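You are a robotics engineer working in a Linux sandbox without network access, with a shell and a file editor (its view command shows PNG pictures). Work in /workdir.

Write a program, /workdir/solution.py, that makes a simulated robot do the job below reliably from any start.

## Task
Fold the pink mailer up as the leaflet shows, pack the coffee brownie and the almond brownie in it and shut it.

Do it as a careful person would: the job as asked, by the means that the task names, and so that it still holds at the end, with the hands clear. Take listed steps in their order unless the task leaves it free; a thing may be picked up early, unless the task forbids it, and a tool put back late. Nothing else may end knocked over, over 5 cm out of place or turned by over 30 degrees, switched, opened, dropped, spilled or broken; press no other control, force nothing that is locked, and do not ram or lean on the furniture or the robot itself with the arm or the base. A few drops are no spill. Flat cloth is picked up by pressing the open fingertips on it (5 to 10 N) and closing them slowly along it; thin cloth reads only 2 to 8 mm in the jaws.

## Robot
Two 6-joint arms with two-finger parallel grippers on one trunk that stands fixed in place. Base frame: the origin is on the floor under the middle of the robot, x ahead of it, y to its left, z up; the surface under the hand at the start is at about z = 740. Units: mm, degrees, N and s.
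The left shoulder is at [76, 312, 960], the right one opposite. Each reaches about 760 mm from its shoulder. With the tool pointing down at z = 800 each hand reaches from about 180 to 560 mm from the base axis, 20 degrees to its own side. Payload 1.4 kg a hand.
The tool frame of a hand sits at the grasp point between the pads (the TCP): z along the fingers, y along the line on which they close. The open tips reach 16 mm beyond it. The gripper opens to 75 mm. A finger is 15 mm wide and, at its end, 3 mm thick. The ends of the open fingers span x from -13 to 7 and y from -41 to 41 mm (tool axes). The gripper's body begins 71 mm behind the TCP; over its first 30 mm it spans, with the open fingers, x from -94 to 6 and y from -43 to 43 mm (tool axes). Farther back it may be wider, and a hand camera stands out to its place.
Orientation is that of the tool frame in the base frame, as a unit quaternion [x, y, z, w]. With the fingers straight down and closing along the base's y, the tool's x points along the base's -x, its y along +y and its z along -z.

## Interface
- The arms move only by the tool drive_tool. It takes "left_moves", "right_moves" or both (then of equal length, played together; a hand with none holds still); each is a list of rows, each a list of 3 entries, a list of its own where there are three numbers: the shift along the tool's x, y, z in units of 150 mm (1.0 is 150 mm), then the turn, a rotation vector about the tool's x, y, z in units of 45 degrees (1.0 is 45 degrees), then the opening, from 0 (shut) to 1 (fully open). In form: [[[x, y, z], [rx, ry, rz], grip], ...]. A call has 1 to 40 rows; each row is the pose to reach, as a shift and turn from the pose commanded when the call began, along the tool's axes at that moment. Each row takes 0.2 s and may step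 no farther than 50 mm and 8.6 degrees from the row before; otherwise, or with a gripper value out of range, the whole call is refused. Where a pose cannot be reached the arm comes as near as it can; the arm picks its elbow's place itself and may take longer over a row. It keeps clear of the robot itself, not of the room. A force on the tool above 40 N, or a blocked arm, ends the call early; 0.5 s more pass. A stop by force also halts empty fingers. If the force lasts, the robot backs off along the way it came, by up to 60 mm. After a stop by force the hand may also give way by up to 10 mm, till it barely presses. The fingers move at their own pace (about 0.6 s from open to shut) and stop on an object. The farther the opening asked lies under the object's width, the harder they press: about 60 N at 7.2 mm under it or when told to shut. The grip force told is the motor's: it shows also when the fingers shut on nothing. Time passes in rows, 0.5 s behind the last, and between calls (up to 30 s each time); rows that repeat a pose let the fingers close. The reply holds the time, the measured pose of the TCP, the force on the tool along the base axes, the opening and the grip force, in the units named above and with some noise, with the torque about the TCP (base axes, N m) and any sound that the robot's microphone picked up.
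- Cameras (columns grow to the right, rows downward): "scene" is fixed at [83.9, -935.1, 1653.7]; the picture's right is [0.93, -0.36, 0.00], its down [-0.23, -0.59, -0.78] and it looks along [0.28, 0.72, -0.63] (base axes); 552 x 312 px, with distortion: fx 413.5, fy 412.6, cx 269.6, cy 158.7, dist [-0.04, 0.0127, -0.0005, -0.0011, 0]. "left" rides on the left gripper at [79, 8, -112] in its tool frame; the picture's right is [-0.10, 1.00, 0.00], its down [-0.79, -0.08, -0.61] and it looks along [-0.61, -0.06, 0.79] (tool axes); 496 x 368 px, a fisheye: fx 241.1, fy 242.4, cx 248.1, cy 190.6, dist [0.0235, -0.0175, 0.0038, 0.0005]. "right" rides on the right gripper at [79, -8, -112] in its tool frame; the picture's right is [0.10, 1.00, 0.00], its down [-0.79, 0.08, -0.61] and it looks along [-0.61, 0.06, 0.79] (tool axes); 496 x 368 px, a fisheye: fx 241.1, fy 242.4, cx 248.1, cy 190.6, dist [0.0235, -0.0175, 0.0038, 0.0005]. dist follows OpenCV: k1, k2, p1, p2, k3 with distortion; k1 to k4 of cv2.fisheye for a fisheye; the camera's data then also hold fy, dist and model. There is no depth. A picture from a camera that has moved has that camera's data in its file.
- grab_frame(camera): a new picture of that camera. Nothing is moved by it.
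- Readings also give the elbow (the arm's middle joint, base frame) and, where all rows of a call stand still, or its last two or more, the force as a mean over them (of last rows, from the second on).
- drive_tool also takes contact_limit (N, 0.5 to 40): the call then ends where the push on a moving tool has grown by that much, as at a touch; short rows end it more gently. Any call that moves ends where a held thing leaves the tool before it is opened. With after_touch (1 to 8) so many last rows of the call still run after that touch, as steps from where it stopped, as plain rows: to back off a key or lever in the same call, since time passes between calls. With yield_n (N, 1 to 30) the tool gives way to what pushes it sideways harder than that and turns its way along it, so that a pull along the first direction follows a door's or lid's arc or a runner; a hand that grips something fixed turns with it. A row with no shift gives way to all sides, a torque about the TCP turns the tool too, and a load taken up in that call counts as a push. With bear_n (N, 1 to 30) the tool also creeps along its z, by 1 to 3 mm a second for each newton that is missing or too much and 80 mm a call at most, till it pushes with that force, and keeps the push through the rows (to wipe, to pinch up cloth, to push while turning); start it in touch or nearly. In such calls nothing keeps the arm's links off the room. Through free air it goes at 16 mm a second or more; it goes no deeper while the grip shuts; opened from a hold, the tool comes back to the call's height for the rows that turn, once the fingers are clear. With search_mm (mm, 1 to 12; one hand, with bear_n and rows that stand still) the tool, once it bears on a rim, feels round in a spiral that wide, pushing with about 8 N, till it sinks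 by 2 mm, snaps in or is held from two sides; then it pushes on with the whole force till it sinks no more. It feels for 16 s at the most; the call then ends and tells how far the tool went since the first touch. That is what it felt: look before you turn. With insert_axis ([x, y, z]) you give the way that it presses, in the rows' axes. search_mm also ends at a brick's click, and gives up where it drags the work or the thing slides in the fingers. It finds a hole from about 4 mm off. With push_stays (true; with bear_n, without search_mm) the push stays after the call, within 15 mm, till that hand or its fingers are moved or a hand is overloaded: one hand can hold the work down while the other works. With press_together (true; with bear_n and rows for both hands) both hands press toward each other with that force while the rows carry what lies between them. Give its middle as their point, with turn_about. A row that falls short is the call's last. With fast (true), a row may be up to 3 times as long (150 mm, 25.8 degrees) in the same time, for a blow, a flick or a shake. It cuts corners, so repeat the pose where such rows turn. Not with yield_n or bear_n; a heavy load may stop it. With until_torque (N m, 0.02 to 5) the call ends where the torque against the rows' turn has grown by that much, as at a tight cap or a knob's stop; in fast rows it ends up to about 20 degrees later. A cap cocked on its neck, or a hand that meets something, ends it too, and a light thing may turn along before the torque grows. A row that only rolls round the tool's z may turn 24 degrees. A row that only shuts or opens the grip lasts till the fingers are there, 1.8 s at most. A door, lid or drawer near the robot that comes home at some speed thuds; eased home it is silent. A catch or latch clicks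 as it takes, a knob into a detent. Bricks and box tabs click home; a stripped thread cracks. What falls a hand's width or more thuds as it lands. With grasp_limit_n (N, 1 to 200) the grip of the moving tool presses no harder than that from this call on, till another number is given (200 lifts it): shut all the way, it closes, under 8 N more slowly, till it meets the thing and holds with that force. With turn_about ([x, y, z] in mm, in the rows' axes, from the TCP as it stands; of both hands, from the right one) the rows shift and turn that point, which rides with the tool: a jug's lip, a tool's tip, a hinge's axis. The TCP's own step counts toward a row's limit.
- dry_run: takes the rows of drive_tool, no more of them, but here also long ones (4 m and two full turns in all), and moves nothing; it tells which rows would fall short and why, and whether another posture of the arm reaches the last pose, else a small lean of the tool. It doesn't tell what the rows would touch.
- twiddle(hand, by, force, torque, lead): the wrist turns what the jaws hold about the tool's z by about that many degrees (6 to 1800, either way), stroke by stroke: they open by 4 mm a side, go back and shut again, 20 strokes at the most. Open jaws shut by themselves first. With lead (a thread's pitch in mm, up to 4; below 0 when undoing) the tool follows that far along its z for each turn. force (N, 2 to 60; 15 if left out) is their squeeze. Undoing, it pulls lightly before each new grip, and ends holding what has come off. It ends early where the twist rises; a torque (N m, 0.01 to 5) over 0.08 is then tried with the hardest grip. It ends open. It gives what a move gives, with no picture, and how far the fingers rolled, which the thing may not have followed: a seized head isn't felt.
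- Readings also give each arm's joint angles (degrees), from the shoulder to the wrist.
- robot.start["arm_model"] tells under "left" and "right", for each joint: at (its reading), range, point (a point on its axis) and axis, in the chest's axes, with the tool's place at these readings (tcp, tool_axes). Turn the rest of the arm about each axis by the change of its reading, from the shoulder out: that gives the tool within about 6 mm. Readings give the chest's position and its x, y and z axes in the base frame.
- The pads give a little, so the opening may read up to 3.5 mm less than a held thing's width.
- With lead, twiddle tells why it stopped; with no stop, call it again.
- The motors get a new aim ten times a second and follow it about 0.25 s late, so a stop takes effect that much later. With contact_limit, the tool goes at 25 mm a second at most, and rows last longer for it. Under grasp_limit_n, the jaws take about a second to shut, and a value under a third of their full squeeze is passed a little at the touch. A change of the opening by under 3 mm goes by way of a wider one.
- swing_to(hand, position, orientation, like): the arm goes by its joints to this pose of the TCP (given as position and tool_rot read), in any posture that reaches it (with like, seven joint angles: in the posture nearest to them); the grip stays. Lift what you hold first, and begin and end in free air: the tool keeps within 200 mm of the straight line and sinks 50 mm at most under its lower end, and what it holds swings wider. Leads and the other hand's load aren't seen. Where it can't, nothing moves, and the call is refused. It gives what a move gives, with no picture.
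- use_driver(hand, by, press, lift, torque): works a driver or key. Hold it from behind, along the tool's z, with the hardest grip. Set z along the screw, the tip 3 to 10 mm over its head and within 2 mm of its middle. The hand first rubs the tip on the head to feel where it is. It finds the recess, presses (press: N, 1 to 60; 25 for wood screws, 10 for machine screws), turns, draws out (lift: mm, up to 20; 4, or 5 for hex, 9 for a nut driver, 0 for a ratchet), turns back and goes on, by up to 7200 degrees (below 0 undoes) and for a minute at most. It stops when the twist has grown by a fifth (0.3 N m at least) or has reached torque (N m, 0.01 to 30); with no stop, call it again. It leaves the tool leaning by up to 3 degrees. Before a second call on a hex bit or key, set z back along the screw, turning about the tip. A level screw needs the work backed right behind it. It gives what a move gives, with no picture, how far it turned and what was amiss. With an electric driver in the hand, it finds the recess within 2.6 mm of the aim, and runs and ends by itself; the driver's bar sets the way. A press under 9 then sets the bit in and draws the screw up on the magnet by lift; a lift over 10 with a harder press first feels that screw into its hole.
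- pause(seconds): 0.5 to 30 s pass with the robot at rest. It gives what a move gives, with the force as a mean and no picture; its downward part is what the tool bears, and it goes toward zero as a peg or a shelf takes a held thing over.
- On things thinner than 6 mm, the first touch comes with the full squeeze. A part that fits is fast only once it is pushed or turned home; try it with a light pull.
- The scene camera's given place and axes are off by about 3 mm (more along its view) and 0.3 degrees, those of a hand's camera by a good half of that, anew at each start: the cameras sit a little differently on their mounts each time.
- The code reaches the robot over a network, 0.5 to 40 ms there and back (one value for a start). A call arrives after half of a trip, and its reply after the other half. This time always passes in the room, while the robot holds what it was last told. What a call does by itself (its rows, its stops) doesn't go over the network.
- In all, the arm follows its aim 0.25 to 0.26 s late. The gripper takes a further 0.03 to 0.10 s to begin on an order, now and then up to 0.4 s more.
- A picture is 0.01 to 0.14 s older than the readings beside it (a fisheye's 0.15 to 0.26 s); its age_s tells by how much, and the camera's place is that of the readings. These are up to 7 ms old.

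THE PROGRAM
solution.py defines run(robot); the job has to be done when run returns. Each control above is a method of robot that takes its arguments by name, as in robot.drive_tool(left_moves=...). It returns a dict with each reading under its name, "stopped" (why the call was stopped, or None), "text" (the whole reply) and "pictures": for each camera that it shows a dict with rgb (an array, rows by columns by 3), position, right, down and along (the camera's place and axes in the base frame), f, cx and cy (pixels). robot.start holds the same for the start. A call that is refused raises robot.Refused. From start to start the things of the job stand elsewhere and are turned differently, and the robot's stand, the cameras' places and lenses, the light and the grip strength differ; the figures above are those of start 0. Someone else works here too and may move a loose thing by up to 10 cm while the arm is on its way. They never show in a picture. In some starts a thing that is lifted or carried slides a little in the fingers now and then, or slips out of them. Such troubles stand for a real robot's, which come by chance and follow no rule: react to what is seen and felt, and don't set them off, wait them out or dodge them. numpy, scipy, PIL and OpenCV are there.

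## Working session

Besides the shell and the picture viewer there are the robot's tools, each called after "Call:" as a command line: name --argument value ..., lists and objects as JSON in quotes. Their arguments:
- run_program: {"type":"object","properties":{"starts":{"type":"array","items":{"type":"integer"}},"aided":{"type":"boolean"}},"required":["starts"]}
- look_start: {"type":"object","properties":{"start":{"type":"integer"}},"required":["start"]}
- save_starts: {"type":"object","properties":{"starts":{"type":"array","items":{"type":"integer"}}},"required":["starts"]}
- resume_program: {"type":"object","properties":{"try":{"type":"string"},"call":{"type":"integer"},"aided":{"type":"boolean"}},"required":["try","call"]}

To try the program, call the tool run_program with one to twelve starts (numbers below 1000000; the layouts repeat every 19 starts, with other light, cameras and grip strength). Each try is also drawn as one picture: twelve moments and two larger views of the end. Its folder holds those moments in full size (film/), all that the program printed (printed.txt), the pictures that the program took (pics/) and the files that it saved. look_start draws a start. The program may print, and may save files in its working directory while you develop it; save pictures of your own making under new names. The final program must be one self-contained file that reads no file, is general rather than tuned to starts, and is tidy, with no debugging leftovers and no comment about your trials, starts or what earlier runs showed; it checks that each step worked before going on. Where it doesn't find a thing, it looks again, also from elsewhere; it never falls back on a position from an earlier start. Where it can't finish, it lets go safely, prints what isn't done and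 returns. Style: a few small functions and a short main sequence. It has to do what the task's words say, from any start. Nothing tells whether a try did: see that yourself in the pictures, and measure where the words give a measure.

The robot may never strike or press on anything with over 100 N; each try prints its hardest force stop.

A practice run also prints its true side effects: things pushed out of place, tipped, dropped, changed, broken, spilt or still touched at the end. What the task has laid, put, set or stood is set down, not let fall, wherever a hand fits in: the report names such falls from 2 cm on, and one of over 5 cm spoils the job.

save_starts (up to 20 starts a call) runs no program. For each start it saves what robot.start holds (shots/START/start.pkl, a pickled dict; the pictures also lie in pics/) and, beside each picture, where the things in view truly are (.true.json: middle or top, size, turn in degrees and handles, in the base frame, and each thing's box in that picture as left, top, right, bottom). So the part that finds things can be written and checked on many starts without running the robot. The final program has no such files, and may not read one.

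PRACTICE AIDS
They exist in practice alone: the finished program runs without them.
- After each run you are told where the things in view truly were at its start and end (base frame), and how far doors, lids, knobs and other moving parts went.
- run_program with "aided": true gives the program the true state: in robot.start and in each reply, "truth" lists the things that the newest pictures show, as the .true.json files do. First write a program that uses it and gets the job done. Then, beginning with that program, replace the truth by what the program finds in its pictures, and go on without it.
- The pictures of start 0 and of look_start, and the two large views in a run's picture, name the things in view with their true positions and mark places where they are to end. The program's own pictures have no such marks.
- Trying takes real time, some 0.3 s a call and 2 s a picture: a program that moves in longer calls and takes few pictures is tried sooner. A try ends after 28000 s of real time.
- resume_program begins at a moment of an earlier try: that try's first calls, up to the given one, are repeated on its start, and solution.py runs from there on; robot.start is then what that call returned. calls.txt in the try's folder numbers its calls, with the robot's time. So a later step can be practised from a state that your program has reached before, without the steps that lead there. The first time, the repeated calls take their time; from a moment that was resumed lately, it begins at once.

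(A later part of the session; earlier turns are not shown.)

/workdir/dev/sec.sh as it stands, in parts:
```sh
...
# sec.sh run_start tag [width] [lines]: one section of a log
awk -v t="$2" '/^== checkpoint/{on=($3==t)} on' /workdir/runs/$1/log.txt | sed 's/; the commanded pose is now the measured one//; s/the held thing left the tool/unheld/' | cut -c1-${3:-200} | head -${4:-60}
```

```bash
cd /workdir; ls runs | tail -30; for s in runs/055_*; do echo $s; grep TRIAL $s/log.txt | grep -E "p3|sh |f4p" | cut -c1-220; done | head -120
```

```text
053_start26
053_start28
053_start30
053_start31
053_start33
053_start35
054_start38
054_start39
054_start40
054_start41
054_start42
054_start43
054_start44
054_start45
054_start46
054_start47
054_start48
054_start49
055_start13
055_start24
055_start25
055_start30
055_start38
055_start39
055_start42
055_start43
055_start46
055_start48
055_start49
055_start6
runs/055_start13
TRIAL p3 F=11.1 dv=0.4 o(0,-2,1)r-0.3g72.2 o(3,0,1)r-0.1g62.0 o(2,-5,-2)r-1.0g59.7 o(2,-3,0)r0.0g59.7
TRIAL sh F=10.8 dv=0.6 o(1,-3,0)r-0.7g72.5 o(3,-5,1)r-1.7g62.8 o(3,-10,-1)r-2.8g59.3 o(2,-4,-1)r-0.1g59.3
TRIAL f4p F=11.3 dv=2.4 o(-1,0,2)r-0.1g72.2 o(2,0,2)r-0.3g61.6 o(2,-5,-1)r-1.5g61.2 o(1,-2,0)r-0.1g58.9
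TRIAL p3 F=11.5 dv=1.8 o(-2,0,1)r-0.5g71.4 o(-1,0,2)r-0.1g61.6 o(-1,-5,-1)r-1.1g58.1 o(-1,-4,0)r-0.2g58.1
TRIAL sh F=11.4 dv=0.8 o(-1,-3,1)r-0.4g72.2 o(1,-5,1)r-1.2g61.6 o(1,-9,-2)r-2.1g61.2 o(1,-3,0)r-0.1g60.1
TRIAL f4p F=11.5 dv=2.4 o(0,-1,2)r-0.2g71.8 o(3,-1,2)r-0.2g61.2 o(3,-5,-2)r-1.6g60.1 o(2,-2,-1)r-0.2g58.9
runs/055_start24
TRIAL p3 F=12.7 dv=2.2 o(-3,-1,1)r-0.3g72.0 o(0,-1,1)r-0.1g61.6 o(0,-6,-1)r-1.0g58.0 o(0,-5,0)r-1.2g57.8
TRIAL sh F=12.5 dv=1.0 o(-1,-3,0)r-0.5g72.2 o(2,-7,1)r-2.1g62.3 o(2,-11,-1)r-3.2g61.2 o(1,-7,-1)r-1.3g58.8
TRIAL f4p F=12.2 dv=5.1 o(-2,1,2)r0.0g71.9 o(1,0,2)r-0.3g61.1 o(1,-7,-1)r-2.0g56.8 o(-1,-4,0)r-0.9g56.8
TRIAL p3 F=0.0 dv=1.9 o(-2,0,3)r-0.1g71.6 o(0,-1,2)r-0.6g62.4 o(2,-8,-1)r-2.3g54.6 o(2,-6,-1)r-1.5g53.8
TRIAL sh F=12.6 dv=2.4 o(0,-2,1)r-0.3g71.9 o(2,-7,1)r-1.5g61.4 o(2,-10,-1)r-2.8g61.1 o(1,-6,-1)r-1.4g58.6
TRIAL f4p F=0.0 dv=2.0 o(-2,1,4)r0.1g72.2 o(1,-3,3)r-1.2g61.2 o(1,-8,-1)r-2.8g55.1 o(0,-5,-1)r-1.3g54.0
runs/055_start25
TRIAL p3 F=12.4 dv=0.8 o(2,-1,2)r0.0g71.4 o(3,3,3)r0.9g63.1 o(4,2,1)r0.7g62.5 o(3,2,2)r0.8g61.2
TRIAL f4p F=12.1 dv=0.6 o(1,0,3)r0.0g71.6 o(2,-1,3)r-0.1g61.2 o(4,-2,1)r-0.4g60.4 o(2,1,2)r0.5g60.0
TRIAL sh F=12.2 dv=0.8 o(2,-1,1)r-0.2g71.6 o(3,-3,3)r-0.9g62.3 o(4,-4,1)r-1.2g61.6 o(2,1,2)r0.4g61.0
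TRIAL f4p F=11.3 dv=3.6 o(-1,2,3)r0.0g71.6 o(1,2,3)r0.2g61.2 o(2,-1,2)r-0.7g56.4 o(0,2,2)r0.7g56.4
runs/055_start30
TRIAL p3 F=12.0 dv=0.0 o(-1,-2,2)r-0.4g72.3 o(1,0,2)r0.0g61.8 o(2,-3,0)r-0.5g61.2 o(2,-3,1)r-0.4g57.9
TRIAL sh F=12.2 dv=0.6 o(0,-1,1)r-0.5g72.0 o(2,-5,2)r-1.1g62.4 o(3,-8,0)r-1.8g61.2 o(1,-3,1)r-0.5g57.9
TRIAL f4p F=11.5 dv=3.0 o(-1,0,3)r0.1g72.0 o(1,0,3)r0.0g61.5 o(2,-3,0)r-1.0g60.9 o(1,-1,0)r0.3g59.7
TRIAL p3 F=12.5 dv=1.0 o(-2,-1,2)r-0.3g72.0 o(0,0,2)r-0.1g62.7 o(0,-3,0)r-0.7g61.2 o(0,-4,1)r-0.9g57.3
TRIAL sh F=11.4 dv=1.2 o(1,-3,1)r-0.4g71.7 o(2,-4,2)r-1.1g62.4 o(3,-7,-1)r-2.1g60.9 o(2,-2,1)r-0.3g59.1
TRIAL f4p F=11.2 dv=2.4 o(-1,1,3)r0.1g71.4 o(1,0,3)r-0.1g61.8 o(2,-5,0)r-1.6g57.6 o(1,-2,1)r-0.0g57.3
runs/055_start38
TRIAL p3 F=11.8 dv=1.1 o(0,-1,1)r-0.1g71.5 o(2,1,1)r0.3g61.3 o(2,-2,0)r-0.0g56.3 o(2,-2,1)r0.1g56.2
TRIAL sh F=11.3 dv=0.8 o(0,0,0)r-0.2g71.8 o(0,-4,1)r-1.0g61.9 o(2,-6,-1)r-1.5g61.1 o(1,-2,0)r0.3g58.9
TRIAL f4p F=10.7 dv=3.5 o(-1,0,2)r0.1g71.5 o(1,1,2)r0.4g64.0 o(3,-3,0)r-0.7g55.7 o(2,0,0)r1.1g55.7
TRIAL p3 F=12.1 dv=-0.4 o(0,-1,1)r-0.1g71.4 o(1,0,1)r0.1g62.1 o(2,-1,0)r-0.2g61.1 o(1,-3,1)r-0.5g58.2
TRIAL sh F=0.1 dv=0.8 o(-1,0,0)r-0.3g71.7 o(0,-4,0)r-1.5g62.6 o(1,-6,-1)r-2.1g61.3 o(0,1,-1)r-0.3g55.7
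TRIAL f4p F=11.9 dv=3.0 o(0,0,1)r-0.2g72.3 o(0,0,1)r-0.3g61.3 o(1,-3,0)r-1.1g58.6 o(1,0,0)r-0.0g58.6
runs/055_start39
TRIAL p3 F=12.1 dv=2.4 o(-1,0,1)r-0.2g71.5 o(1,2,1)r0.4g61.4 o(1,-1,0)r0.0g56.9 o(1,0,1)r-0.0g56.9
TRIAL sh F=11.6 dv=0.8 o(0,0,1)r-0.2g72.0 o(1,-4,1)r-1.1g61.4 o(2,-6,0)r-1.5g61.2 o(1,-2,0)r-0.0g58.6
TRIAL f4p F=11.6 dv=3.7 o(-1,1,2)r0.3g72.0 o(0,1,2)r0.2g61.2 o(2,-2,0)r-0.8g56.4 o(0,1,0)r0.5g56.4
TRIAL p3 F=12.2 dv=1.8 o(0,1,1)r-0.1g72.0 o(2,1,1)r0.4g62.2 o(2,-1,0)r-0.3g56.9 o(2,-1,1)r-0.2g56.6
TRIAL sh F=12.2 dv=0.2 o(-1,0,1)r0.2g71.8 o(1,-5,1)r-1.2g62.6 o(2,-6,0)r-1.7g61.2 o(0,-2,0)r-0.2g58.3
TRIAL f4p F=10.6 dv=5.4 o(0,0,2)r0.2g72.0 o(1,2,2)r0.3g62.6 o(3,-1,0)r-0.6g56.4 o(1,1,0)r0.7g56.4
runs/055_start42
TRIAL p3 F=11.3 dv=0.0 o(1,-1,0)r-0.4g71.8 o(3,0,0)r-0.3g62.3 o(4,-4,-2)r-0.8g56.6 o(4,-4,0)r-0.3g56.6
TRIAL sh F=11.8 dv=0.8 o(1,-1,0)r-0.2g71.8 o(3,-5,0)r-1.5g62.3 o(5,-7,-2)r-2.1g61.6 o(4,-4,-1)r-0.4g58.5
TRIAL f4p F=0.0 dv=2.8 o(-3,3,4)r0.6g71.4 o(-1,2,4)r-0.0g66.1 o(1,-5,-1)r-2.7g54.3 o(0,-3,-1)r-0.4g54.0
TRIAL p3 F=11.8 dv=0.0 o(1,-2,0)r-0.5g71.4 o(3,0,0)r-0.1g61.9 o(3,-4,-2)r-0.7g56.6 o(4,-4,0)r-0.6g56.6
TRIAL sh F=11.2 dv=0.8 o(2,-3,0)r-0.5g71.8 o(3,-5,0)r-0.9g62.7 o(4,-7,-2)r-1.9g61.2 o(3,-3,-1)r-0.0g58.9
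TRIAL f4p F=10.6 dv=2.6 o(0,-1,1)r0.1g71.4 o(2,0,1)r-0.2g65.7 o(3,-5,-2)r-1.3g56.2 o(2,-3,-1)r0.2g56.2
runs/055_start43
TRIAL p3 F=0.1 dv=0.8 o(1,-3,0)r-0.5g71.8 o(3,-1,0)r-0.0g61.2 o(3,-7,-2)r-1.2g56.5 o(3,-6,-1)r-1.4g54.0
TRIAL sh F=0.0 dv=2.0 o(-1,-2,0)r-0.4g72.0 o(-1,-7,0)r-1.6g61.5 o(0,-13,-2)r-3.2g56.0 o(0,-7,-2)r-1.3g53.5
TRIAL f4p F=0.1 dv=2.6 o(-1,-1,0)r-0.1g72.0 o(0,-3,1)r-0.6g61.0 o(0,-9,-2)r-2.8g56.2 o(0,-5,-2)r-1.3g53.8
TRIAL p3 F=11.9 dv=1.8 o(-1,-2,0)r-0.4g71.8 o(1,-1,0)r-0.1g61.8 o(1,-6,-2)r-1.4g57.5 o(1,-5,-1)r-1.1g57.2
TRIAL sh F=0.0 dv=0.5 o(0,-3,0)r-0.6g71.8 o(2,-7,0)r-2.1g61.8 o(2,-13,-2)r-3.4g56.2 o(2,-7,-2)r-1.9g53.8
TRIAL f4p F=0.0 dv=1.9 o(-3,1,3)r0.1g71.8 o(-1,-2,2)r-1.2g60.8 o(0,-7,-2)r-2.9g54.5 o(-1,-4,-2)r-1.2g53.5
runs/055_start46
TRIAL p3 F=11.4 dv=0.0 o(1,-1,1)r-0.3g71.7 o(2,1,1)r0.3g61.5 o(4,0,0)r-0.1g58.5 o(3,1,1)r0.4g58.5
TRIAL sh F=10.7 dv=0.9 o(0,-3,0)r-0.3g71.7 o(0,-4,1)r-0.8g62.1 o(1,-5,0)r-1.5g61.5 o(1,1,0)r0.4g60.9
TRIAL f4p F=11.6 dv=3.0 o(0,1,1)r0.2g72.0 o(0,1,1)r-0.1g61.5 o(1,-1,0)r-0.5g61.2 o(1,3,0)r0.3g60.9
TRIAL p3 F=11.9 dv=-0.6 o(0,-1,0)r0.1g71.7 o(2,1,1)r0.3g61.8 o(3,-2,0)r-0.1g57.6 o(3,-1,1)r-0.0g57.3
TRIAL sh F=11.2 dv=1.2 o(1,0,1)r-0.3g72.3 o(1,-3,1)r-0.9g63.3 o(2,-4,0)r-1.5g63.0 o(1,1,0)r0.4g61.2
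TRIAL f4p F=11.2 dv=4.2 o(-1,1,2)r0.4g71.4 o(1,4,2)r0.2g63.6 o(2,2,0)r-0.5g61.5 o(0,4,0)r0.7g61.2
runs/055_start48
TRIAL p3 F=11.7 dv=1.1 o(1,0,2)r0.0g72.2 o(0,2,3)r0.5g62.8 o(2,1,3)r0.1g61.3 o(1,2,3)r0.7g61.1
TRIAL sh F=12.0 dv=1.4 o(1,0,3)r0.0g71.8 o(0,-3,3)r-0.9g63.0 o(2,-3,2)r-1.0g62.8 o(0,1,3)r0.4g61.3
TRIAL f4p F=11.8 dv=4.2 o(-2,2,3)r0.1g71.6 o(-2,1,3)r-0.2g61.7 o(0,1,2)r-0.4g61.5 o(-2,3,3)r0.6g61.1
TRIAL p3 F=12.3 dv=-0.0 o(1,-1,3)r0.0g72.0 o(0,1,3)r0.3g63.0 o(2,0,3)r0.0g61.5 o(1,0,3)r-0.1g61.1
TRIAL sh F=12.2 dv=2.2 o(-1,1,3)r0.2g71.6 o(-1,-3,3)r-1.0g63.4 o(1,-3,2)r-1.1g63.4 o(-1,1,3)r0.0g60.9
TRIAL f4p F=11.6 dv=3.0 o(0,0,3)r0.0g71.6 o(0,0,4)r-0.1g61.7 o(2,-1,2)r-0.3g61.5 o(0,1,3)r0.7g61.1
runs/055_start49
TRIAL p3 F=10.9 dv=-0.4 o(0,-2,0)r-0.4g72.2 o(1,2,1)r0.1g62.6 o(2,-3,-1)r-0.4g57.7 o(2,-1,0)r0.6g57.7
TRIAL sh F=11.7 dv=1.3 o(-2,-2,1)r-0.4g72.2 o(-1,-4,1)r-0.9g61.8 o(0,-7,-1)r-1.9g60.9 o(1,-2,0)r-0.1g57.4
TRIAL f4p F=11.2 dv=1.8 o(-1,0,2)r-0.1g71.9 o(0,1,2)r-0.1g61.5 o(2,-4,-1)r-1.5g56.5 o(1,-2,0)r0.2g56.5
TRIAL p3 F=11.2 dv=-0.8 o(0,-1,1)r-0.2g71.9 o(2,2,2)r0.2g62.1 o(3,-4,-1)r-0.8g56.8 o(2,-2,0)r0.1g56.8
TRIAL sh F=11.4 dv=-0.7 o(1,-2,0)r-0.5g72.2 o(2,-4,1)r-0.8g63.2 o(3,-9,-1)r-2.1g56.5 o(2,-4,0)r-0.1g56.5
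TRIAL f4p F=11.6 dv=1.2 o(-1,1,2)r0.2g71.9 o(0,1,2)r0.1g62.3 o(2,-5,-1)r-1.6g56.3 o(0,-3,0)r0.0g56.3
runs/055_start6
TRIAL p3 F=12.4 dv=0.9 o(2,0,2)r0.1g72.0 o(2,4,2)r1.1g61.8 o(3,2,1)r1.0g57.9 o(2,2,2)r0.5g56.7
TRIAL sh F=11.1 dv=1.2 o(1,-1,1)r-0.0g72.0 o(2,-2,2)r-0.3g61.8 o(3,-3,1)r-0.6g61.2 o(1,1,1)r0.9g58.8
TRIAL f4p F=11.6 dv=3.8 o(0,0,2)r-0.0g72.0 o(1,4,3)r0.4g61.2 o(3,0,1)r-0.3g56.1 o(1,3,1)r0.6g56.1
TRIAL p3 F=12.8 dv=1.6 o(2,-1,1)r0.2g72.3 o(3,5,2)r1.6g63.0 o(4,4,1)r1.4g61.5 o(3,3,1)r0.6g59.1
TRIAL sh F=11.7 dv=2.1 o(0,1,1)r0.2g71.7 o(1,-1,2)r-0.1g61.2 o(3,-2,0)r-0.3g60.9 o(1,3,1)r0.8g59.1
TRIAL f4p F=11.6 dv=0.6 o(0,1,2)r0.3g71.4 o(1,1,2)r0.1g61.8 o(3,0,1)r-0.2g61.5 o(1,1,1)r0.7g59.1
```

```bash
cd /workdir; for s in runs/054_*; do echo "$s: roll45=$(grep -c 'roll 45' $s/log.txt) roll58=$(grep -c 'roll 58' $s/log.txt) roll41=$(grep -c 'roll 41' $s/log.txt) backtop=$(grep -c 'back top' $s/log.txt) fronttop=$(grep -c 'front top' $s/log.txt) eartop=$(grep -c 'ear top' $s/log.txt) half=$(grep -c 'half rolled' $s/log.txt) rim=$(grep -c ' rim ' $s/log.txt) slides=$(grep -c 'slid 1/' $s/log.txt) grip=$(grep -c 'lifted' $s/log.txt) low=$(grep -c lowered $s/log.txt) $(grep -o '[a-z]* area [0-9]*' $s/log.txt | tr '\n' ' ')"; done; cat dev/harness.py; sed -n 1,60p runs/054_start47/log.txt | cut -c1-200
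```

```text
runs/054_start38: roll45=3 roll58=1 roll41=1 backtop=2 fronttop=1 eartop=6 half=2 rim=12 slides=4 grip=5 low=0 almond area 0 almond area 0 almond area 0 almond area 0 
runs/054_start39: roll45=0 roll58=0 roll41=0 backtop=0 fronttop=0 eartop=0 half=0 rim=0 slides=9 grip=2 low=0 
runs/054_start40: roll45=2 roll58=1 roll41=1 backtop=2 fronttop=1 eartop=6 half=2 rim=25 slides=5 grip=3 low=1 almond area 4376 coffee area 5164 
runs/054_start41: roll45=2 roll58=1 roll41=1 backtop=2 fronttop=1 eartop=6 half=2 rim=12 slides=4 grip=5 low=1 almond area 4352 coffee area 0 coffee area 4956 
runs/054_start42: roll45=2 roll58=1 roll41=3 backtop=2 fronttop=1 eartop=6 half=2 rim=15 slides=3 grip=4 low=1 almond area 4512 coffee area 5404 
runs/054_start43: roll45=2 roll58=1 roll41=5 backtop=2 fronttop=1 eartop=6 half=2 rim=14 slides=9 grip=5 low=1 almond area 0 almond area 4500 coffee area 5040 
runs/054_start44: roll45=3 roll58=1 roll41=1 backtop=2 fronttop=1 eartop=6 half=2 rim=17 slides=3 grip=4 low=1 almond area 4536 coffee area 5324 
runs/054_start45: roll45=2 roll58=1 roll41=1 backtop=2 fronttop=1 eartop=6 half=2 rim=26 slides=4 grip=4 low=1 almond area 4488 coffee area 5276 
runs/054_start46: roll45=2 roll58=1 roll41=1 backtop=2 fronttop=1 eartop=6 half=2 rim=26 slides=3 grip=3 low=1 almond area 4292 coffee area 4664 
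runs/054_start47: roll45=3 roll58=1 roll41=1 backtop=2 fronttop=1 eartop=6 half=2 rim=16 slides=15 grip=4 low=1 almond area 4484 coffee area 4956 
runs/054_start48: roll45=2 roll58=1 roll41=1 backtop=2 fronttop=1 eartop=6 half=2 rim=14 slides=3 grip=4 low=1 almond area 4420 coffee area 5060 
runs/054_start49: roll45=2 roll58=1 roll41=5 backtop=2 fronttop=0 eartop=0 half=0 rim=0 slides=3 grip=2 low=0 
# ---- development harness
import pickle, time, base64, sys, os, traceback
np.set_printoptions(precision=1, suppress=True, linewidth=200)
LOGF = None
PICS = False       # report() takes a scene picture
SUPERVISE = False  # a wrong measure is replaced by the truth
def log(*a):
    global LOGF
    if LOGF is None: LOGF = open('log.txt', 'w')
    print(*a, file=LOGF, flush=True)
NOTES = []
def note(*a): NOTES.append(' '.join(map(str, a)))
def notes(): s = '; '.join(NOTES); NOTES.clear(); return s
class Spy:
    def __init__(s, robot, n=0):
        s.robot, s.start, s.Refused, s.n, s.truth, s.shots, s.hands, s.t, s.fits, s.when = robot, robot.start, robot.Refused, n, {}, [], None, 0, [], {}
        s.note(robot.start)
    def note(s, r, picture=True):
        if picture:
            s.fresh = {t['name'].replace('pink mailer ', ''): t for t in r.get('truth') or []}
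            s.truth.update(s.fresh); s.when.update(dict.fromkeys(s.fresh, s.n))
        s.t = r.get('t', s.t)
    def __getattr__(s, name):
        def call(**k):
            r = getattr(s.robot, name)(**k); s.n += 1; s.note(r, name == 'grab_frame')
            if r.get('stopped'): log(f'  #{s.n} STOPPED', r['stopped'][:110], '@', where())
            extra = [l for l in r['text'].split('\n') if l and not l.startswith(('left_', 'right_', 'chest', 't:', 'left joints', 'right joints', 'taken', 'stops so far', 'stopped in'))]
            if extra and name != 'dry_run': log(f'  #{s.n} t={s.t}', extra, '@', where())
            if name == 'grab_frame':
                p = r['pictures'][k['camera']]; arm = getattr(s.hands, k['camera'], None)
                s.shots.append(dict(n=s.n, cam=k['camera'], pic=p, truth=dict(s.fresh), tools={a.name: (a.place, a.gap) for a in s.hands.both}, box=s.hands.box, at=where()))
            return r
        return call
    def dump(s): pickle.dump(s.shots, open('shots.pkl', 'wb')); pickle.dump(s.fits, open('fits.pkl', 'wb'))
def where():
    f, out = sys._getframe(2), []
    while f and f.f_code.co_name not in ('experiment', 'run'):
        if f.f_code.co_name not in ('send', 'play', 'place', 'look', '<lambda>', 'report', 'call', 'spied'): out.append(f'{f.f_code.co_name}:{f.f_lineno - f.f_code.co_firstlineno}')
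        f = f.f_back
    return '<'.join(out[:3])
plain_look = Hands.look
def spied_look(self, arm=None):
    camera = plain_look(self, arm); self.robot.shots[-1]['pose'] = camera.pose; camera.n = self.robot.n
    return camera
spied_look.__code__ = spied_look.__code__.replace(co_name='look')
Hands.look = spied_look
LONG = {'front': 'front wall', 'back': 'back wall', 'lid': 'lid', 'tuck': 'tuck flap', **{(k, s): w + ' ' + n for s, w in ((1, 'right'), (-1, 'left')) for k, n in {'front ear': 'front ear', 'back ear': 'back ear', 'wing': 'lid wing', 'outer': 'outer wall', 'rim': 'wall top', 'inner': 'inner wall'}.items()}}
SHORT = {n: {'front': 'F', 'back': 'B', 'lid': 'Lid', 'tuck': 'Tk'}.get(n) or 'LR'[n[1] > 0] + {'front ear': 'fe', 'back ear': 'be', 'wing': 'w', 'outer': 'o', 'rim': 'r', 'inner': 'i'}[n[0]] for n in LONG}
def angles(spy):
    m = spy.fresh.get('pink mailer')
    now = {SHORT[n]: round(spy.fresh[l]['now']) for n, l in LONG.items() if 'now' in spy.fresh.get(l, {})}
    if m: now['box'] = '%d,%d,%d,%d' % (*m['centre'][:2], m['yaw'], m['tilt'])
    for b in ('almond', 'coffee'):
        t = spy.fresh.get(b + ' brownie')
        if t: now[b[:3]] = '%d,%d,%d,%d' % (*np.round(np.array(t['centre']) / 2) * 2, t['yaw'])
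    old = vars(spy).setdefault('told', {}); new = {k: v for k, v in now.items() if (v != old.get(k) if isinstance(v, str) else abs(v - old.get(k, 0)) > 1)}; old.update(new)
    return ' '.join(f'{k}={v}' for k, v in new.items())
def report(hands, tag, cam=None):
    spy = hands.robot
    if cam and PICS: hands.look()
    B = inv(hands.box)
    log(f'#{spy.n} {tag}:', angles(spy) if cam else '', *[f'| {a.name[0]} tip{ints(apply(B @ a.place, a.point))} off{ints(B[:3, :3] @ (apply(a.place, a.point) - apply(a.aim, a.point)))} F{ints(B[:3, :3] @ a.felt())} g{a.gap:.0f}' for a in hands.both if a.place[2, 3] < 930 and moved(a)])
def moved(a):
    old = getattr(a, 'reported', None); now = np.r_[a.place[:3, 3], a.gap, a.push]
    if old is None or abs(now - old).max() > 1.5: a.reported = now; return True
def ints(v): return '(' + ','.join(str(int(round(x))) for x in v) + ')'
def true_state(spy, since):
    T = {k: v for k, v in spy.truth.items() if spy.when[k] >= since}; Q, A = [], []
    for n, p, a in [('front wall', -1j * END, -1), ('back wall', 1j * END, 1), ('right outer wall', SIDE, -1j), ('left outer wall', -SIDE, 1j)]:
        if n in T: Q.append((complex(*T[n]['pivot'][:2]), p)); A.append(complex(*T[n]['axis'][:2]) / a)
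    if 'pink mailer' in T: Q.append((complex(*T['pink mailer']['centre'][:2]), 0)); A.append(np.exp(1j * np.radians(T['pink mailer']['yaw'])))
    if not Q: return None, {}
    r = np.mean(A); r /= abs(r); c = np.mean([q - r * p for q, p in Q])
    return lying(c.real, c.imag, np.degrees(np.angle(r))), {n: T[l]['now'] for n, l in LONG.items() if l in T}
plain_fit = fit_mailer
def fit_mailer(cameras, box, angles_, unsure=(), locked=()):
    t0 = time.process_time(); out = plain_fit(cameras, box, angles_, unsure, locked); spy = SPY; t0 = time.process_time() - t0
    B, A = true_state(spy, cameras[0].n)
    if B is not None and not cameras[0].fisheye: spy.hands.seen_off = out[0] @ inv(B)
    off = getattr(spy.hands, 'off', np.eye(4))
    spy.fits.append(dict(ns=[c.n for c in cameras], box=box, angles=dict(angles_), unsure=list(unsure), locked=set(locked), out=(out[0], dict(out[1]), *out[2:]), true=(B, A), off=off))
    if B is not None and cameras[0].fisheye: B = off @ B
    if NOTES: log('   .', notes())
    if B is None:
        log(f'#{spy.n} fit {out[2]:.2f} at {ints([*out[0][:2, 3], heading(out[0][:, 0])])}', ' '.join(f'{SHORT[n]}={a:.0f}' for n, a in out[1].items() if n in SHORT and a)); return out
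    d = apart(np.eye(4), inv(B) @ out[0])
    log(f'#{spy.n} fit {out[2]:.2f} {t0:.1f}s true{ints([*B[:2, 3], heading(B[:, 0])])} err({d[0]:.1f},{d[1]:.1f},{d[5]:.1f})', ' '.join(f'{SHORT[n]}={a:.0f}' + (f'[{out[1][n]:.0f}]' if abs(out[1][n] - a) > 3 else '') for n, a in A.items() if abs(a) > 3 or abs(out[1][n]) > 3))
    if SUPERVISE and cameras[0].fisheye and (np.hypot(*d[:2]) > 5 or abs(d[5]) > 2.5 or out[2] < 0.7 or any(abs(out[1][n] - A[n]) > 12 for n in A if n in unsure)):
        log('   SUPERVISED'); return B, {**out[1], **{n: a for n, a in A.items() if abs(a) > 3}}, 1, 1e9
    return out
plain_blank = fit_blank
def fit_blank(*a):
    SPY.hands.off = getattr(SPY.hands, 'seen_off', np.eye(4)); return plain_blank(*a)
plain_brownie = find_brownie
def find_brownie(camera, name, *a, **k):
    out = plain_brownie(camera, name, *a, **k); t = SPY.fresh.get(name + ' brownie')
    if t or out is not None:
        true = t and np.r_[apply(getattr(SPY.hands, 'off', np.eye(4)), t['centre'])[:2], t['yaw']]; got = None if out is None else np.r_[out[:2, 3], heading(out[:, 0])]
        log(f'#{SPY.n} {name} true {ints([*t["centre"], t["yaw"], t["tilt"]]) if t else None}', 'not found' if out is None else f'err {np.r_[(got - true)[:2], (got[2] - true[2] + 90) % 180 - 90]}' if t else f'got {got}', notes())
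    return out
def checkpoint(hands, tag):
    spy = hands.robot
    state = {k: v for k, v in vars(hands).items() if k not in ('robot', 'left', 'right', 'both', 'reply', 'play', 'give_up')}
    pickle.dump(dict(n=spy.n, t=spy.t, tag=tag, state=state, arms=[vars(a) for a in hands.both]), open(f'ck_{tag}.pkl', 'wb')); log(f'== checkpoint {tag} call {spy.n} t={spy.t}')
RESUME = []
def begin(robot):
    global SPY
    cks = [pickle.loads(base64.b64decode(r)) for r in RESUME]
    ck = min(cks, key=lambda c: abs(c['t'] - robot.start['t']) / 20 + sum(np.linalg.norm(a['reading'][:3, 3] - robot.start[a['name'] + '_position']) for a in c['arms'])) if cks and robot.start['t'] > 1 else None
    SPY = spy = Spy(robot, ck['n'] if ck else 0)
    if not ck:
        hands = Hands(spy)
    else:
        hands = Hands.__new__(Hands); hands.robot = spy; vars(hands).update(ck['state'])
        hands.both = hands.left, hands.right = Arm.__new__(Arm), Arm.__new__(Arm)
        for a, v in zip(hands.both, ck['arms']): vars(a).update(v)
    spy.hands = hands; spy.tag = ck and ck['tag']
    return hands
def steps(hands, last=None):
    names = [s.__name__ for s in STEPS]
    for step in STEPS[names.index(hands.robot.tag) if hands.robot.tag else 0:]:
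        checkpoint(hands, step.__name__); step(hands)
        if step.__name__ == last: break
    checkpoint(hands, 'end')
def run(robot):
    t0 = time.time(); hands = begin(robot)
    try: experiment(hands)
    except Exception as e:
        log('FAILED', repr(e), '@', '<'.join(f'{f.name}:{f.lineno}' for f in traceback.extract_tb(e.__traceback__)[:1:-1])); print(repr(e)[:200])
    hands.robot.dump(); log('wall', round(time.time() - t0), 'sim', hands.robot.t)
def traced(hands, n, cam='scene', least=12):
    """long paths are played n rows at a time, with a report after each part"""
    def play(*paths, **o):
        count = max(len(p.rows) for p in paths)
        if count < least or not any(r[2].any() and r[2][2] > -12 for p in paths for r in p.rows): return Hands.play(hands, *paths, **o)
        rows = [p.wait(count - len(p.rows)).rows for p in paths]
        for i in range(0, count, n):
            for p, r in zip(paths, rows): p.rows = r[i:i + n]
            Hands.play(hands, *paths, **o); report(hands, f'row {i + n}', cam)
    if n: hands.play = play
    else: vars(hands).pop('play', None)
== checkpoint calibrate call 0 t=0.0
#5 fit 0.99 at (250,23,-96) 
#5 almond true None got [ 433.  -299.    27.5] mark 0.16
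#5 coffee true None got [302. 428. 176.] mark 0.32
   . 445/483; l 1; 378/407; l 2; 480/511; l 3; 344/361; l 5; 372/393; l 6; 249/268; l 9; 393/446; l 10; 279/301; l 13; 301/331; l 17; 504/533; r 2; 361/386; r 2; 454/484; r 4; 357/375; r 6; 350/372; r
#79 fit 0.99 at (250,23,-96) 
#79 almond true None got [ 433.  -299.    27.5] mark 0.17
#79 coffee true None got [300. 428. 176.] mark 0.31
== checkpoint clear_table call 79 t=157.4
#83 almond true None got [ 436. -313.   27.] mark 0.38
#87 almond true None got [ 433. -311.   27.] mark 0.4
#89 gripped:  | r tip(310,218,8) off(-1,-1,-1) F(0,0,0) g40
#90 lifted:  | r tip(310,220,25) off(-1,1,1) F(0,0,1) g40
#92 down:  | r tip(449,185,8) off(-1,-3,-1) F(0,0,-1) g40
#96 almond true None got [ 384.  -445.    -1.5] mark 0.39
#99 coffee true None got [303.  426.   -4.5] mark 0.6
#103 coffee true None got [302.  424.   -4.5] mark 0.58
#105 gripped:  | l tip(-404,5,8) off(1,-1,-1) F(0,0,1) g40
#106 lifted:  | l tip(-403,5,24) off(1,0,1) F(0,0,1) g40
#108 down:  | l tip(-434,86,8) off(1,-1,0) F(0,0,-2) g40
#112 coffee true None got [383. 444.   0.] mark 0.62
#118 fit 0.98 at (250,23,-96) 
== checkpoint begin_back call 118 t=243.1
#121 slid 1/18:  | l tip(-108,23,2) off(0,0,0) F(1,-2,-5) g0 | r tip(115,-7,5) off(0,-10,3) F(1,4,-7) g0
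#122 slid 5/18:  | l tip(-104,18,3) off(0,1,0) F(1,-2,-5) g0 | r tip(121,39,5) off(2,1,2) F(0,3,-7) g0
#123 slid 9/18:  | l tip(-99,12,2) off(-3,4,-1) F(2,-3,-5) g0 | r tip(114,87,7) off(-6,20,3) F(0,1,-4) g0
#124 slid 13/18:  | l tip(-89,6,3) off(-3,2,0) F(4,-1,-5) g0 | r tip(117,90,5) off(-2,-8,1) F(-1,3,-7) g0
#125 slid 17/18:  | l tip(-85,4,3) off(-2,0,0) F(4,-1,-5) g0 | r tip(116,98,5) off(0,-8,2) F(-1,4,-8) g0
#126 slid 21/18:  | l tip(-78,2,3) off(5,-2,0) F(3,-1,-4) g0 | r tip(115,109,6) off(-2,3,3) F(-1,4,-6) g0
#127 slid 25/18:  | r tip(114,111,5) off(-2,5,2) F(-1,3,-6) g0
#128 slid 29/18:  | l tip(-78,2,3) off(5,-2,0) F(1,0,-4) g0
#129 slid 33/18: 
#130 slid 37/18:  | l tip(-79,3,3) off(3,-1,0) F(-1,1,-4) g0
#136 fit 0.98 at (277,-2,-73) 
#139 slid 1/10:  | l tip(-104,47,2) off(-1,2,0) F(-1,-2,-5) g0 | r tip(106,-41,5) off(-2,-16,3) F(1,5,-11) g0
#140 slid 5/10:  | l tip(-106,41,3) off(-1,-1,0) F(0,-2,-5) g0 | r tip(117,33,7) off(1,29,3) F(0,1,-1) g0
#141 slid 9/10:  | r tip(117,31,6) off(-1,21,3) F(0,-1,-3) g0
#142 slid 13/10:  | r tip(117,26,5) off(0,16,2) F(0,-3,-4) g0
#143 slid 17/10:  | r tip(116,23,5) off(-1,13,2) F(0,-4,-4) g0
#144 slid 21/10:  | r tip(116,19,5) off(-2,9,2) F(0,-5,-4) g0
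#145 slid 25/10:  | r tip(116,16,5) off(-1,6,2) F(0,-5,-5) g0
#146 slid 29/10: 
#152 fit 0.98 at (278,-1,-69) 
#155 slid 1/9:  | l tip(-102,53,2) off(-2,1,0) F(-1,0,-5) g0 | r tip(106,-42,5) off(-2,-13,3) F(1,5,-11) g0
#156 slid 5/9:  | l tip(-102,49,3) off(-1,-2,0) F(1,-1,-5) g0 | r tip(117,23,8) off(-1,25,3) F(1,1,-2) g0
#157 slid 9/9:  | r tip(119,19,6) off(2,21,3) F(0,-1,-3) g0
#158 slid 13/9:  | r tip(118,13,5) off(1,16,2) F(0,-3,-3) g0
#159 slid 17/9:  | r tip(117,11,5) off(0,14,2) F(0,-4,-3) g0
#160 slid 21/9:  | r tip(117,6,5) off(0,9,2) F(0,-5,-5) g0
#161 slid 25/9:  | l tip(-101,48,2) off(-1,-3,-1) F(1,1,-5) g0 | r tip(116,3,5) off(-1,6,2) F(0,-5,-5) g0
#167 fit 0.98 at (284,0,-65) 
#170 slid 1/7:  | l tip(-100,55,2) off(-3,-2,-1) F(0,-2,-5) g0 | r tip(100,-54,5) off(-8,-21,2) F(2,6,-12) g0
#171 slid 5/7:  | r tip(119,17,11) off(5,37,7) F(0,1,-4) g0
#172 slid 9/7:  | r tip(118,3,6) off(5,24,3) F(0,-1,-2) g0
#173 slid 13/7:  | r tip(117,1,5) off(3,21,2) F(-1,-3,-2) g0
#174 slid 17/7:  | l tip(-99,55,3) off(-2,-1,0) F(2,-1,-5) g0 | r tip(116,-1,5) off(3,19,2) F(-1,-5,-2) g0
#175 slid 21/7:  | r tip(114,-10,5) off(0,10,2) F(-1,-6,-4) g0
#176 slid 25/7:  | r tip(114,-13,4) off(0,8,1) F(-1,-7,-4) g0
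#182 fit 0.98 at (285,-2,-64) 
#185 slid 1/7:  | l tip(-98,57,2) off(-2,-1,-1) F(-1,-1,-5) g0 | r tip(99,-55,5) off(-6,-20,2) F(2,6,-12) g0
```

```bash
cd /workdir; for s in runs/055_*; do echo $s $(grep -E "STROKE (bring10|f9)" $s/log.txt | sed 's/STROKE //; s/\([0-9]*\.[0-9]\)[0-9]* eff/\1 eff/' | tr '\n' ';'); done; grep -B1 -E "STROKE (bring10|f9)" runs/055_start39/log.txt runs/055_start43/log.txt | cut -c1-200
```

```text
runs/055_start13 bring10 60.0 eff 0.79 left (2,14);bring10 22.3 eff 0.67 left (8,3);f9 -24 eff 0.66 left (-2,-2);f9 23.1 eff 0.78 left (2,1);
runs/055_start24 bring10 60.0 eff 0.48 left (30,12);bring10 60.0 eff 0.54 left (27,10);bring10 60.0 eff 0.75 left (4,0);f9 -24 eff 0.61 left (-1,-1);f9 23.3 eff 0.68 left (3,1);
runs/055_start25 bring10 0.1 eff 15.75 left (3,2);f9 -24 eff 0.73 left (1,-1);f9 22.3 eff 0.75 left (5,2);
runs/055_start30 bring10 7.2 eff 0.86 left (1,-1);f9 -24 eff 0.63 left (0,-1);f9 22.5 eff 0.68 left (1,2);
runs/055_start38 bring10 -46.3 eff 0.69 left (9,-6);f9 -24 eff 0.61 left (6,-3);f9 22.0 eff 0.63 left (-1,4);
runs/055_start39 bring10 60.0 eff 0.47 left (19,18);bring10 60.0 eff 0.48 left (26,17);bring10 60.0 eff 0.63 left (20,14);bring10 31.1 eff 0.55 left (10,7);f9 -24 eff 0.60 left (6,-4);f9 26.8 eff 0.62 left (2,4);
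runs/055_start42 bring10 -27.8 eff 0.76 left (-1,-10);f9 -24 eff 0.56 left (-1,-3);f9 22.4 eff 0.57 left (-1,1);
runs/055_start43 bring10 60.0 eff 0.34 left (37,13);bring10 60.0 eff 0.39 left (29,11);bring10 60.0 eff 0.64 left (21,10);bring10 33.0 eff 0.49 left (28,8);bring10 11.9 eff 0.45 left (7,1);f9 -24 eff 0.54 left (2,-1);f9 22.1 eff 0.58 left (6,1);
runs/055_start46 bring10 7.9 eff 0.74 left (-1,16);f9 -24 eff 0.73 left (3,-3);f9 23.6 eff 0.76 left (-3,4);
runs/055_start48 bring10 -2.5 eff 0.71 left (0,16);f9 -24 eff 0.69 left (0,-1);f9 23.3 eff 0.68 left (4,6);
runs/055_start49 bring10 7.9 eff 0.59 left (-3,-2);f9 -24 eff 0.55 left (7,-2);f9 22.3 eff 0.55 left (7,1);
runs/055_start6 bring10 0.1 eff 4.58 left (7,4);f9 -24 eff 0.68 left (2,-5);f9 25.8 eff 0.66 left (-1,5);
runs/055_start39/log.txt-#134 slid 5/20:  | l tip(48,-87,3) off(1,1,0) F(3,2,-8) g0 | r tip(-46,117,3) off(-2,0,0) F(-4,-1,-8) g0
runs/055_start39/log.txt:STROKE bring10 60.0 eff 0.47 left (19,18)
runs/055_start39/log.txt-#143 slid 5/19:  | l tip(5,-104,3) off(2,1,0) F(3,0,-8) g0 | r tip(14,120,3) off(0,0,0) F(-4,1,-8) g0
runs/055_start39/log.txt:STROKE bring10 60.0 eff 0.48 left (26,17)
runs/055_start39/log.txt-#153 slid 5/24:  | l tip(-44,-96,3) off(1,0,0) F(3,-2,-8) g0 | r tip(89,84,3) off(-2,0,0) F(-1,3,-8) g0
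runs/055_start39/log.txt:STROKE bring10 60.0 eff 0.63 left (20,14)
runs/055_start39/log.txt-#164 slid 5/12:  | l tip(-81,-69,3) off(-1,-2,0) F(3,-3,-8) g0 | r tip(111,50,3) off(0,1,0) F(-1,3,-8) g0
runs/055_start39/log.txt:STROKE bring10 31.176772448544806 eff 0.55 left (10,7)
--
runs/055_start39/log.txt-#185 slid 5/9:  | l tip(-109,1,4) off(0,-2,1) F(1,5,-10) g0 | r tip(117,-23,2) off(4,-4,-1) F(-1,-4,-9) g0
runs/055_start39/log.txt:STROKE f9 -24 eff 0.60 left (6,-4)
runs/055_start39/log.txt-#193 slid 5/9:  | l tip(-95,-76,3) off(-1,-6,0) F(2,-3,-10) g0 | r tip(92,53,3) off(1,-2,0) F(-3,4,-9) g0
runs/055_start39/log.txt:STROKE f9 26.84122146712393 eff 0.62 left (2,4)
--
runs/055_start43/log.txt-#131 slid 5/18:  | l tip(40,-100,4) off(2,3,1) F(3,1,-8) g0 | r tip(-22,116,2) off(1,2,-1) F(-5,-1,-8) g0
runs/055_start43/log.txt:STROKE bring10 60.0 eff 0.34 left (37,13)
runs/055_start43/log.txt-#141 slid 5/18:  | l tip(-1,-106,3) off(0,3,0) F(3,0,-8) g0 | r tip(25,118,2) off(6,1,-1) F(-6,1,-9) g0
runs/055_start43/log.txt:STROKE bring10 60.0 eff 0.39 left (29,11)
runs/055_start43/log.txt-#153 slid 5/18:  | l tip(-42,-99,3) off(3,2,0) F(3,-2,-8) g0 | r tip(69,97,2) off(5,-2,-1) F(-4,3,-9) g0
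runs/055_start43/log.txt:STROKE bring10 60.0 eff 0.64 left (21,10)
runs/055_start43/log.txt-#163 slid 5/15:  | l tip(-83,-72,3) off(0,0,0) F(2,-3,-8) g0 | r tip(117,27,2) off(2,-3,-1) F(0,4,-8) g0
runs/055_start43/log.txt:STROKE bring10 33.0299873920855 eff 0.49 left (28,8)
runs/055_start43/log.txt-#172 slid 5/8:  | l tip(-96,-60,4) off(0,-4,1) F(1,-3,-9) g0 | r tip(127,-5,2) off(6,-8,-1) F(1,0,-9) g0
runs/055_start43/log.txt:STROKE bring10 11.907480560708219 eff 0.45 left (7,1)
--
runs/055_start43/log.txt-#195 slid 5/8:  | l tip(-109,9,4) off(0,-2,1) F(1,5,-10) g0 | r tip(115,-28,2) off(3,-6,-1) F(-1,-3,-9) g0
runs/055_start43/log.txt:STROKE f9 -24 eff 0.54 left (2,-1)
runs/055_start43/log.txt-#203 slid 5/8:  | l tip(-100,-60,3) off(0,-7,0) F(2,-3,-10) g0 | r tip(100,49,2) off(1,1,-1) F(-3,5,-9) g0
runs/055_start43/log.txt:STROKE f9 22.134814264611762 eff 0.58 left (6,1)
```

```bash
cd /workdir; for s in 39 43 47 40; do echo == $s; awk '/checkpoint begin_back/,/checkpoint turn_ears/' runs/054_start$s/log.txt | grep -E "fit |slid 1/|checkpoint|FAILED" | cut -c1-150; done
```

```text
== 39
== checkpoint begin_back call 119 t=247.4
#122 slid 1/19:  | l tip(26,-101,3) off(-1,1,1) F(2,1,-5) g0 | r tip(-20,116,4) off(3,0,1) F(-3,0,-6) g0
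#132 fit 0.97 at (498,14,173) 
#135 slid 1/16:  | l tip(-3,-109,3) off(0,-1,1) F(2,0,-6) g0 | r tip(16,114,3) off(2,-1,1) F(-3,1,-5) g0
#144 fit 0.97 at (508,9,-172) 
#147 slid 1/14:  | l tip(-26,-107,3) off(-1,0,1) F(2,0,-6) g0 | r tip(39,107,3) off(2,0,1) F(-2,1,-6) g0
#156 fit 0.98 at (512,8,-156) 
#159 slid 1/29:  | l tip(-67,-83,3) off(-1,-1,1) F(2,-1,-6) g0 | r tip(95,70,3) off(-1,-1,1) F(1,2,-5) g0
#172 fit 0.98 at (460,16,-129) 
#175 slid 1/17:  | l tip(-87,-65,3) off(-1,0,2) F(2,-2,-6) g0 | r tip(107,45,3) off(-1,-1,0) F(1,2,-5) g0
#184 fit 0.98 at (428,8,-111) 
#187 slid 1/10:  | l tip(-100,-48,4) off(-3,1,2) F(2,-2,-6) g0 | r tip(112,27,3) off(0,0,0) F(1,2,-5) g0
#195 fit 0.98 at (419,3,-105) 
#198 slid 1/7:  | l tip(-105,-42,3) off(-3,3,1) F(1,-2,-6) g0 | r tip(112,20,3) off(1,1,0) F(1,1,-5) g0
#205 fit 0.98 at (415,2,-102) 
#208 slid 1/6:  | l tip(-106,-40,4) off(-1,1,2) F(1,-2,-6) g0 | r tip(113,17,3) off(2,1,0) F(1,1,-5) g0
#215 fit 0.98 at (412,3,-102) 
#218 slid 1/6:  | l tip(-107,-35,4) off(-2,2,2) F(1,-2,-6) g0
#225 fit 0.98 at (411,3,-100) 
FAILED NotDone('the mailer could not be slid into place') @ bring:966<begin_back:1570<steps:1816
== 43
== checkpoint begin_back call 117 t=245.8
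#120 slid 1/17:  | l tip(8,-108,4) off(-5,0,2) F(3,0,-5) g0 | r tip(3,116,3) off(8,0,0) F(-4,0,-6) g0
#129 fit 0.98 at (454,8,176) 
#132 slid 1/15:  | l tip(-11,-110,4) off(-5,0,2) F(3,0,-5) g0 | r tip(25,114,2) off(9,0,0) F(-4,1,-6) g0
#141 fit 0.98 at (458,6,-174) 
#144 slid 1/14:  | l tip(-29,-108,4) off(-8,1,2) F(3,0,-5) g0 | r tip(45,108,2) off(11,-1,0) F(-4,1,-7) g0
#153 fit 0.98 at (460,6,-163) 
#156 slid 1/12:  | l tip(-40,-102,4) off(-4,2,2) F(3,-1,-5) g0 | r tip(57,102,2) off(6,0,0) F(-3,1,-6) g0
#169 fit 0.98 at (458,7,-149) 
#172 slid 1/21:  | l tip(-73,-80,3) off(-1,0,1) F(2,-1,-5) g0 | r tip(95,69,2) off(1,-1,0) F(-1,2,-5) g0
#182 fit 0.98 at (418,6,-115) 
#185 slid 1/9:  | l tip(-99,-49,4) off(-4,6,1) F(2,-3,-5) g0 | r tip(111,37,2) off(3,-2,0) F(-1,3,-6) g0
#192 fit 0.98 at (411,2,-104) 
#195 slid 1/6:  | l tip(-106,-36,4) off(-2,6,2) F(1,-3,-5) g0 | r tip(114,21,2) off(3,-2,0) F(-1,3,-6) g0
#204 fit 0.98 at (406,0,-100) 
#207 slid 1/5:  | l tip(-111,-24,4) off(-3,7,2) F(1,-3,-5) g0 | r tip(113,15,2) off(3,-3,0) F(-1,3,-6) g0
#215 fit 0.98 at (405,0,-98) 
#228 fit 0.98 at (408,0,-98) B=22
#242 fit 0.98 at (408,2,-98) B=44 Lid=-8
== checkpoint raise_back call 242 t=460.6
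#259 fit 0.97 at (406,0,-98) B=72 Lid=-3
== checkpoint raise_front call 259 t=500.6
#262 slid 1/7:  | l tip(-129,0,4) off(-2,1,1) F(0,2,-6) g0 | r tip(127,32,2) off(3,-6,0) F(-1,3,-6) g0
#273 fit 0.98 at (429,0,-94) B=69 Lid=-4
#288 fit 0.98 at (429,2,-94) B=69 Lid=-4 Li=14
#301 fit 0.98 at (427,-2,-94) B=68 Lid=-4 Ri=13 Li=12
#316 fit 0.98 at (430,-2,-94) F=2 B=67 Lid=-5 Ri=13 Li=12
#331 fit 0.98 at (430,-2,-94) F=3 B=67 Lid=-5 Ri=14 Li=12
#346 fit 0.97 at (434,-2,-94) F=6 B=67 Lid=-6 Ri=14 Li=12
#361 fit 0.98 at (434,-4,-94) F=2 B=66 Lid=-4 Ri=14 Li=13
#376 fit 0.98 at (434,-4,-93) F=18 B=64 Lid=-3 Ri=14 Li=13
#395 fit 0.97 at (434,-4,-92) F=76 B=64 Lid=-3 Ri=15 Li=13
== checkpoint turn_ears call 395 t=798.6
== 47
== checkpoint begin_back call 118 t=243.1
#121 slid 1/18:  | l tip(-108,23,2) off(0,0,0) F(1,-2,-5) g0 | r tip(115,-7,5) off(0,-10,3) F(1,4,-7) g0
#136 fit 0.98 at (277,-2,-73) 
#139 slid 1/10:  | l tip(-104,47,2) off(-1,2,0) F(-1,-2,-5) g0 | r tip(106,-41,5) off(-2,-16,3) F(1,5,-11) g0
#152 fit 0.98 at (278,-1,-69) 
#155 slid 1/9:  | l tip(-102,53,2) off(-2,1,0) F(-1,0,-5) g0 | r tip(106,-42,5) off(-2,-13,3) F(1,5,-11) g0
#167 fit 0.98 at (284,0,-65) 
#170 slid 1/7:  | l tip(-100,55,2) off(-3,-2,-1) F(0,-2,-5) g0 | r tip(100,-54,5) off(-8,-21,2) F(2,6,-12) g0
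#182 fit 0.98 at (285,-2,-64) 
#185 slid 1/7:  | l tip(-98,57,2) off(-2,-1,-1) F(-1,-1,-5) g0 | r tip(99,-55,5) off(-6,-20,2) F(2,6,-12) g0
#197 fit 0.98 at (285,-4,-62) 
#200 slid 1/7:  | l tip(-99,63,2) off(-2,2,0) F(0,2,-6) g0 | r tip(100,-49,5) off(-2,-12,2) F(1,5,-10) g0
#212 fit 0.98 at (300,3,-57) 
#225 fit 0.98 at (302,3,-56) B=22
#228 slid 1/12:  | l tip(-93,59,3) off(8,13,1) F(1,0,-4) g0 | r tip(97,-57,4) off(1,5,3) F(-2,-2,-7) g0
#241 fit 0.98 at (281,2,-80) B=20
#244 slid 1/5:  | l tip(-101,45,4) off(3,13,1) F(1,1,-5) g0 | r tip(112,-17,5) off(1,10,2) F(-1,-3,-6) g0
#255 fit 0.98 at (275,2,-82) B=20
#258 slid 1/5:  | l tip(-102,44,3) off(4,13,1) F(1,1,-5) g0 | r tip(114,-12,4) off(0,2,2) F(0,-2,-7) g0
#268 fit 0.98 at (273,4,-83) B=20
#271 slid 1/5:  | l tip(-108,27,3) off(-3,-3,1) F(1,3,-7) g0 | r tip(116,-10,4) off(0,0,2) F(1,-1,-8) g0
#282 fit 0.98 at (276,3,-85) B=20
#285 slid 1/5:  | l tip(-114,7,2) off(-6,-15,0) F(1,4,-7) g0 | r tip(115,-7,4) off(0,1,2) F(1,-1,-7) g0
#296 fit 0.98 at (278,2,-86) B=20
#308 fit 0.98 at (277,4,-86) B=45 Lid=-5
== checkpoint raise_back call 308 t=536.4
#311 slid 1/14:  | l tip(-126,38,2) off(-2,5,0) F(1,2,-5) g0 | r tip(131,8,5) off(1,-12,2) F(0,5,-10) g0
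#325 fit 0.98 at (349,2,-86) B=38 Lid=-1
#328 slid 1/6:  | l tip(-128,21,2) off(-4,-6,0) F(1,3,-6) g0 | r tip(129,3,5) off(1,1,2) F(0,2,-6) g0
#340 fit 0.99 at (366,1,-88) B=38 Lid=-2
#352 fit 0.98 at (368,2,-88) B=74 Lid=-5
== checkpoint raise_front call 352 t=614.1
#355 slid 1/10:  | l tip(-128,28,2) off(-3,-3,0) F(1,3,-6) g0 | r tip(129,23,5) off(0,-3,2) F(0,3,-7) g0
#368 fit 0.98 at (423,0,-88) B=68 Lid=-5
#371 slid 1/4:  | l tip(-130,13,2) off(-4,-3,0) F(1,3,-6) g0 | r tip(129,4,4) off(2,-2,1) F(-1,3,-6) g0
#378 fit 0.98 at (432,0,-89) B=64 Lid=-2
#392 fit 0.98 at (432,0,-89) B=64 Lid=-2 Li=11
#405 fit 0.98 at (432,1,-89) B=65 Lid=-3 Ri=10 Li=10
#418 fit 0.98 at (432,0,-90) B=65 Lid=-3 Ri=12 Li=10
#433 fit 0.99 at (432,0,-90) F=19 B=67 Lid=-6 Ri=12 Li=10
#449 fit 0.98 at (434,-1,-89) F=75 B=67 Lid=-6 Ri=12 Li=12
== checkpoint turn_ears call 449 t=830.2
== 40
== checkpoint begin_back call 107 t=221.5
#110 slid 1/28:  | l tip(-30,-88,3) off(0,-2,1) F(1,2,-6) g0 | r tip(39,125,4) off(1,-2,2) F(-1,2,-6) g0
#123 fit 0.98 at (460,28,-148) 
#126 slid 1/22:  | l tip(-74,-76,2) off(-1,-1,0) F(2,-1,-5) g0 | r tip(95,68,3) off(-2,-3,1) F(0,3,-5) g0
#137 fit 0.98 at (407,4,-102) 
#140 slid 1/5:  | l tip(-106,-33,3) off(-3,4,1) F(2,-3,-5) g0 | r tip(113,20,4) off(2,-3,1) F(0,3,-6) g0
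#148 fit 0.98 at (403,2,-98) 
#151 slid 1/4:  | l tip(-111,-18,3) off(-3,5,1) F(1,-3,-5) g0 | r tip(112,14,4) off(1,-3,1) F(0,3,-6) g0
#159 fit 0.98 at (401,1,-96) 
#174 fit 0.98 at (402,3,-96) B=22
#189 fit 0.97 at (402,4,-96) B=40 Lid=-0
== checkpoint raise_back call 189 t=373.6
#202 fit 0.97 at (403,1,-96) B=74 Lid=-4
== checkpoint raise_front call 202 t=409.9
#205 slid 1/7:  | l tip(-130,6,3) off(-4,1,0) F(1,2,-5) g0 | r tip(126,27,4) off(2,-9,1) F(-1,4,-7) g0
#217 fit 0.98 at (434,2,-92) B=70 Lid=-4
#232 fit 0.98 at (434,5,-92) B=70 Lid=-4 Li=11
#245 fit 0.98 at (435,6,-92) B=70 Lid=-4 Ri=13 Li=11
#258 fit 0.98 at (434,6,-92) F=19 B=68 Lid=-4 Ri=13 Li=10
#273 fit 0.98 at (434,4,-92) F=76 B=68 Lid=-4 Ri=14 Li=12
== checkpoint turn_ears call 273 t=575.5
```

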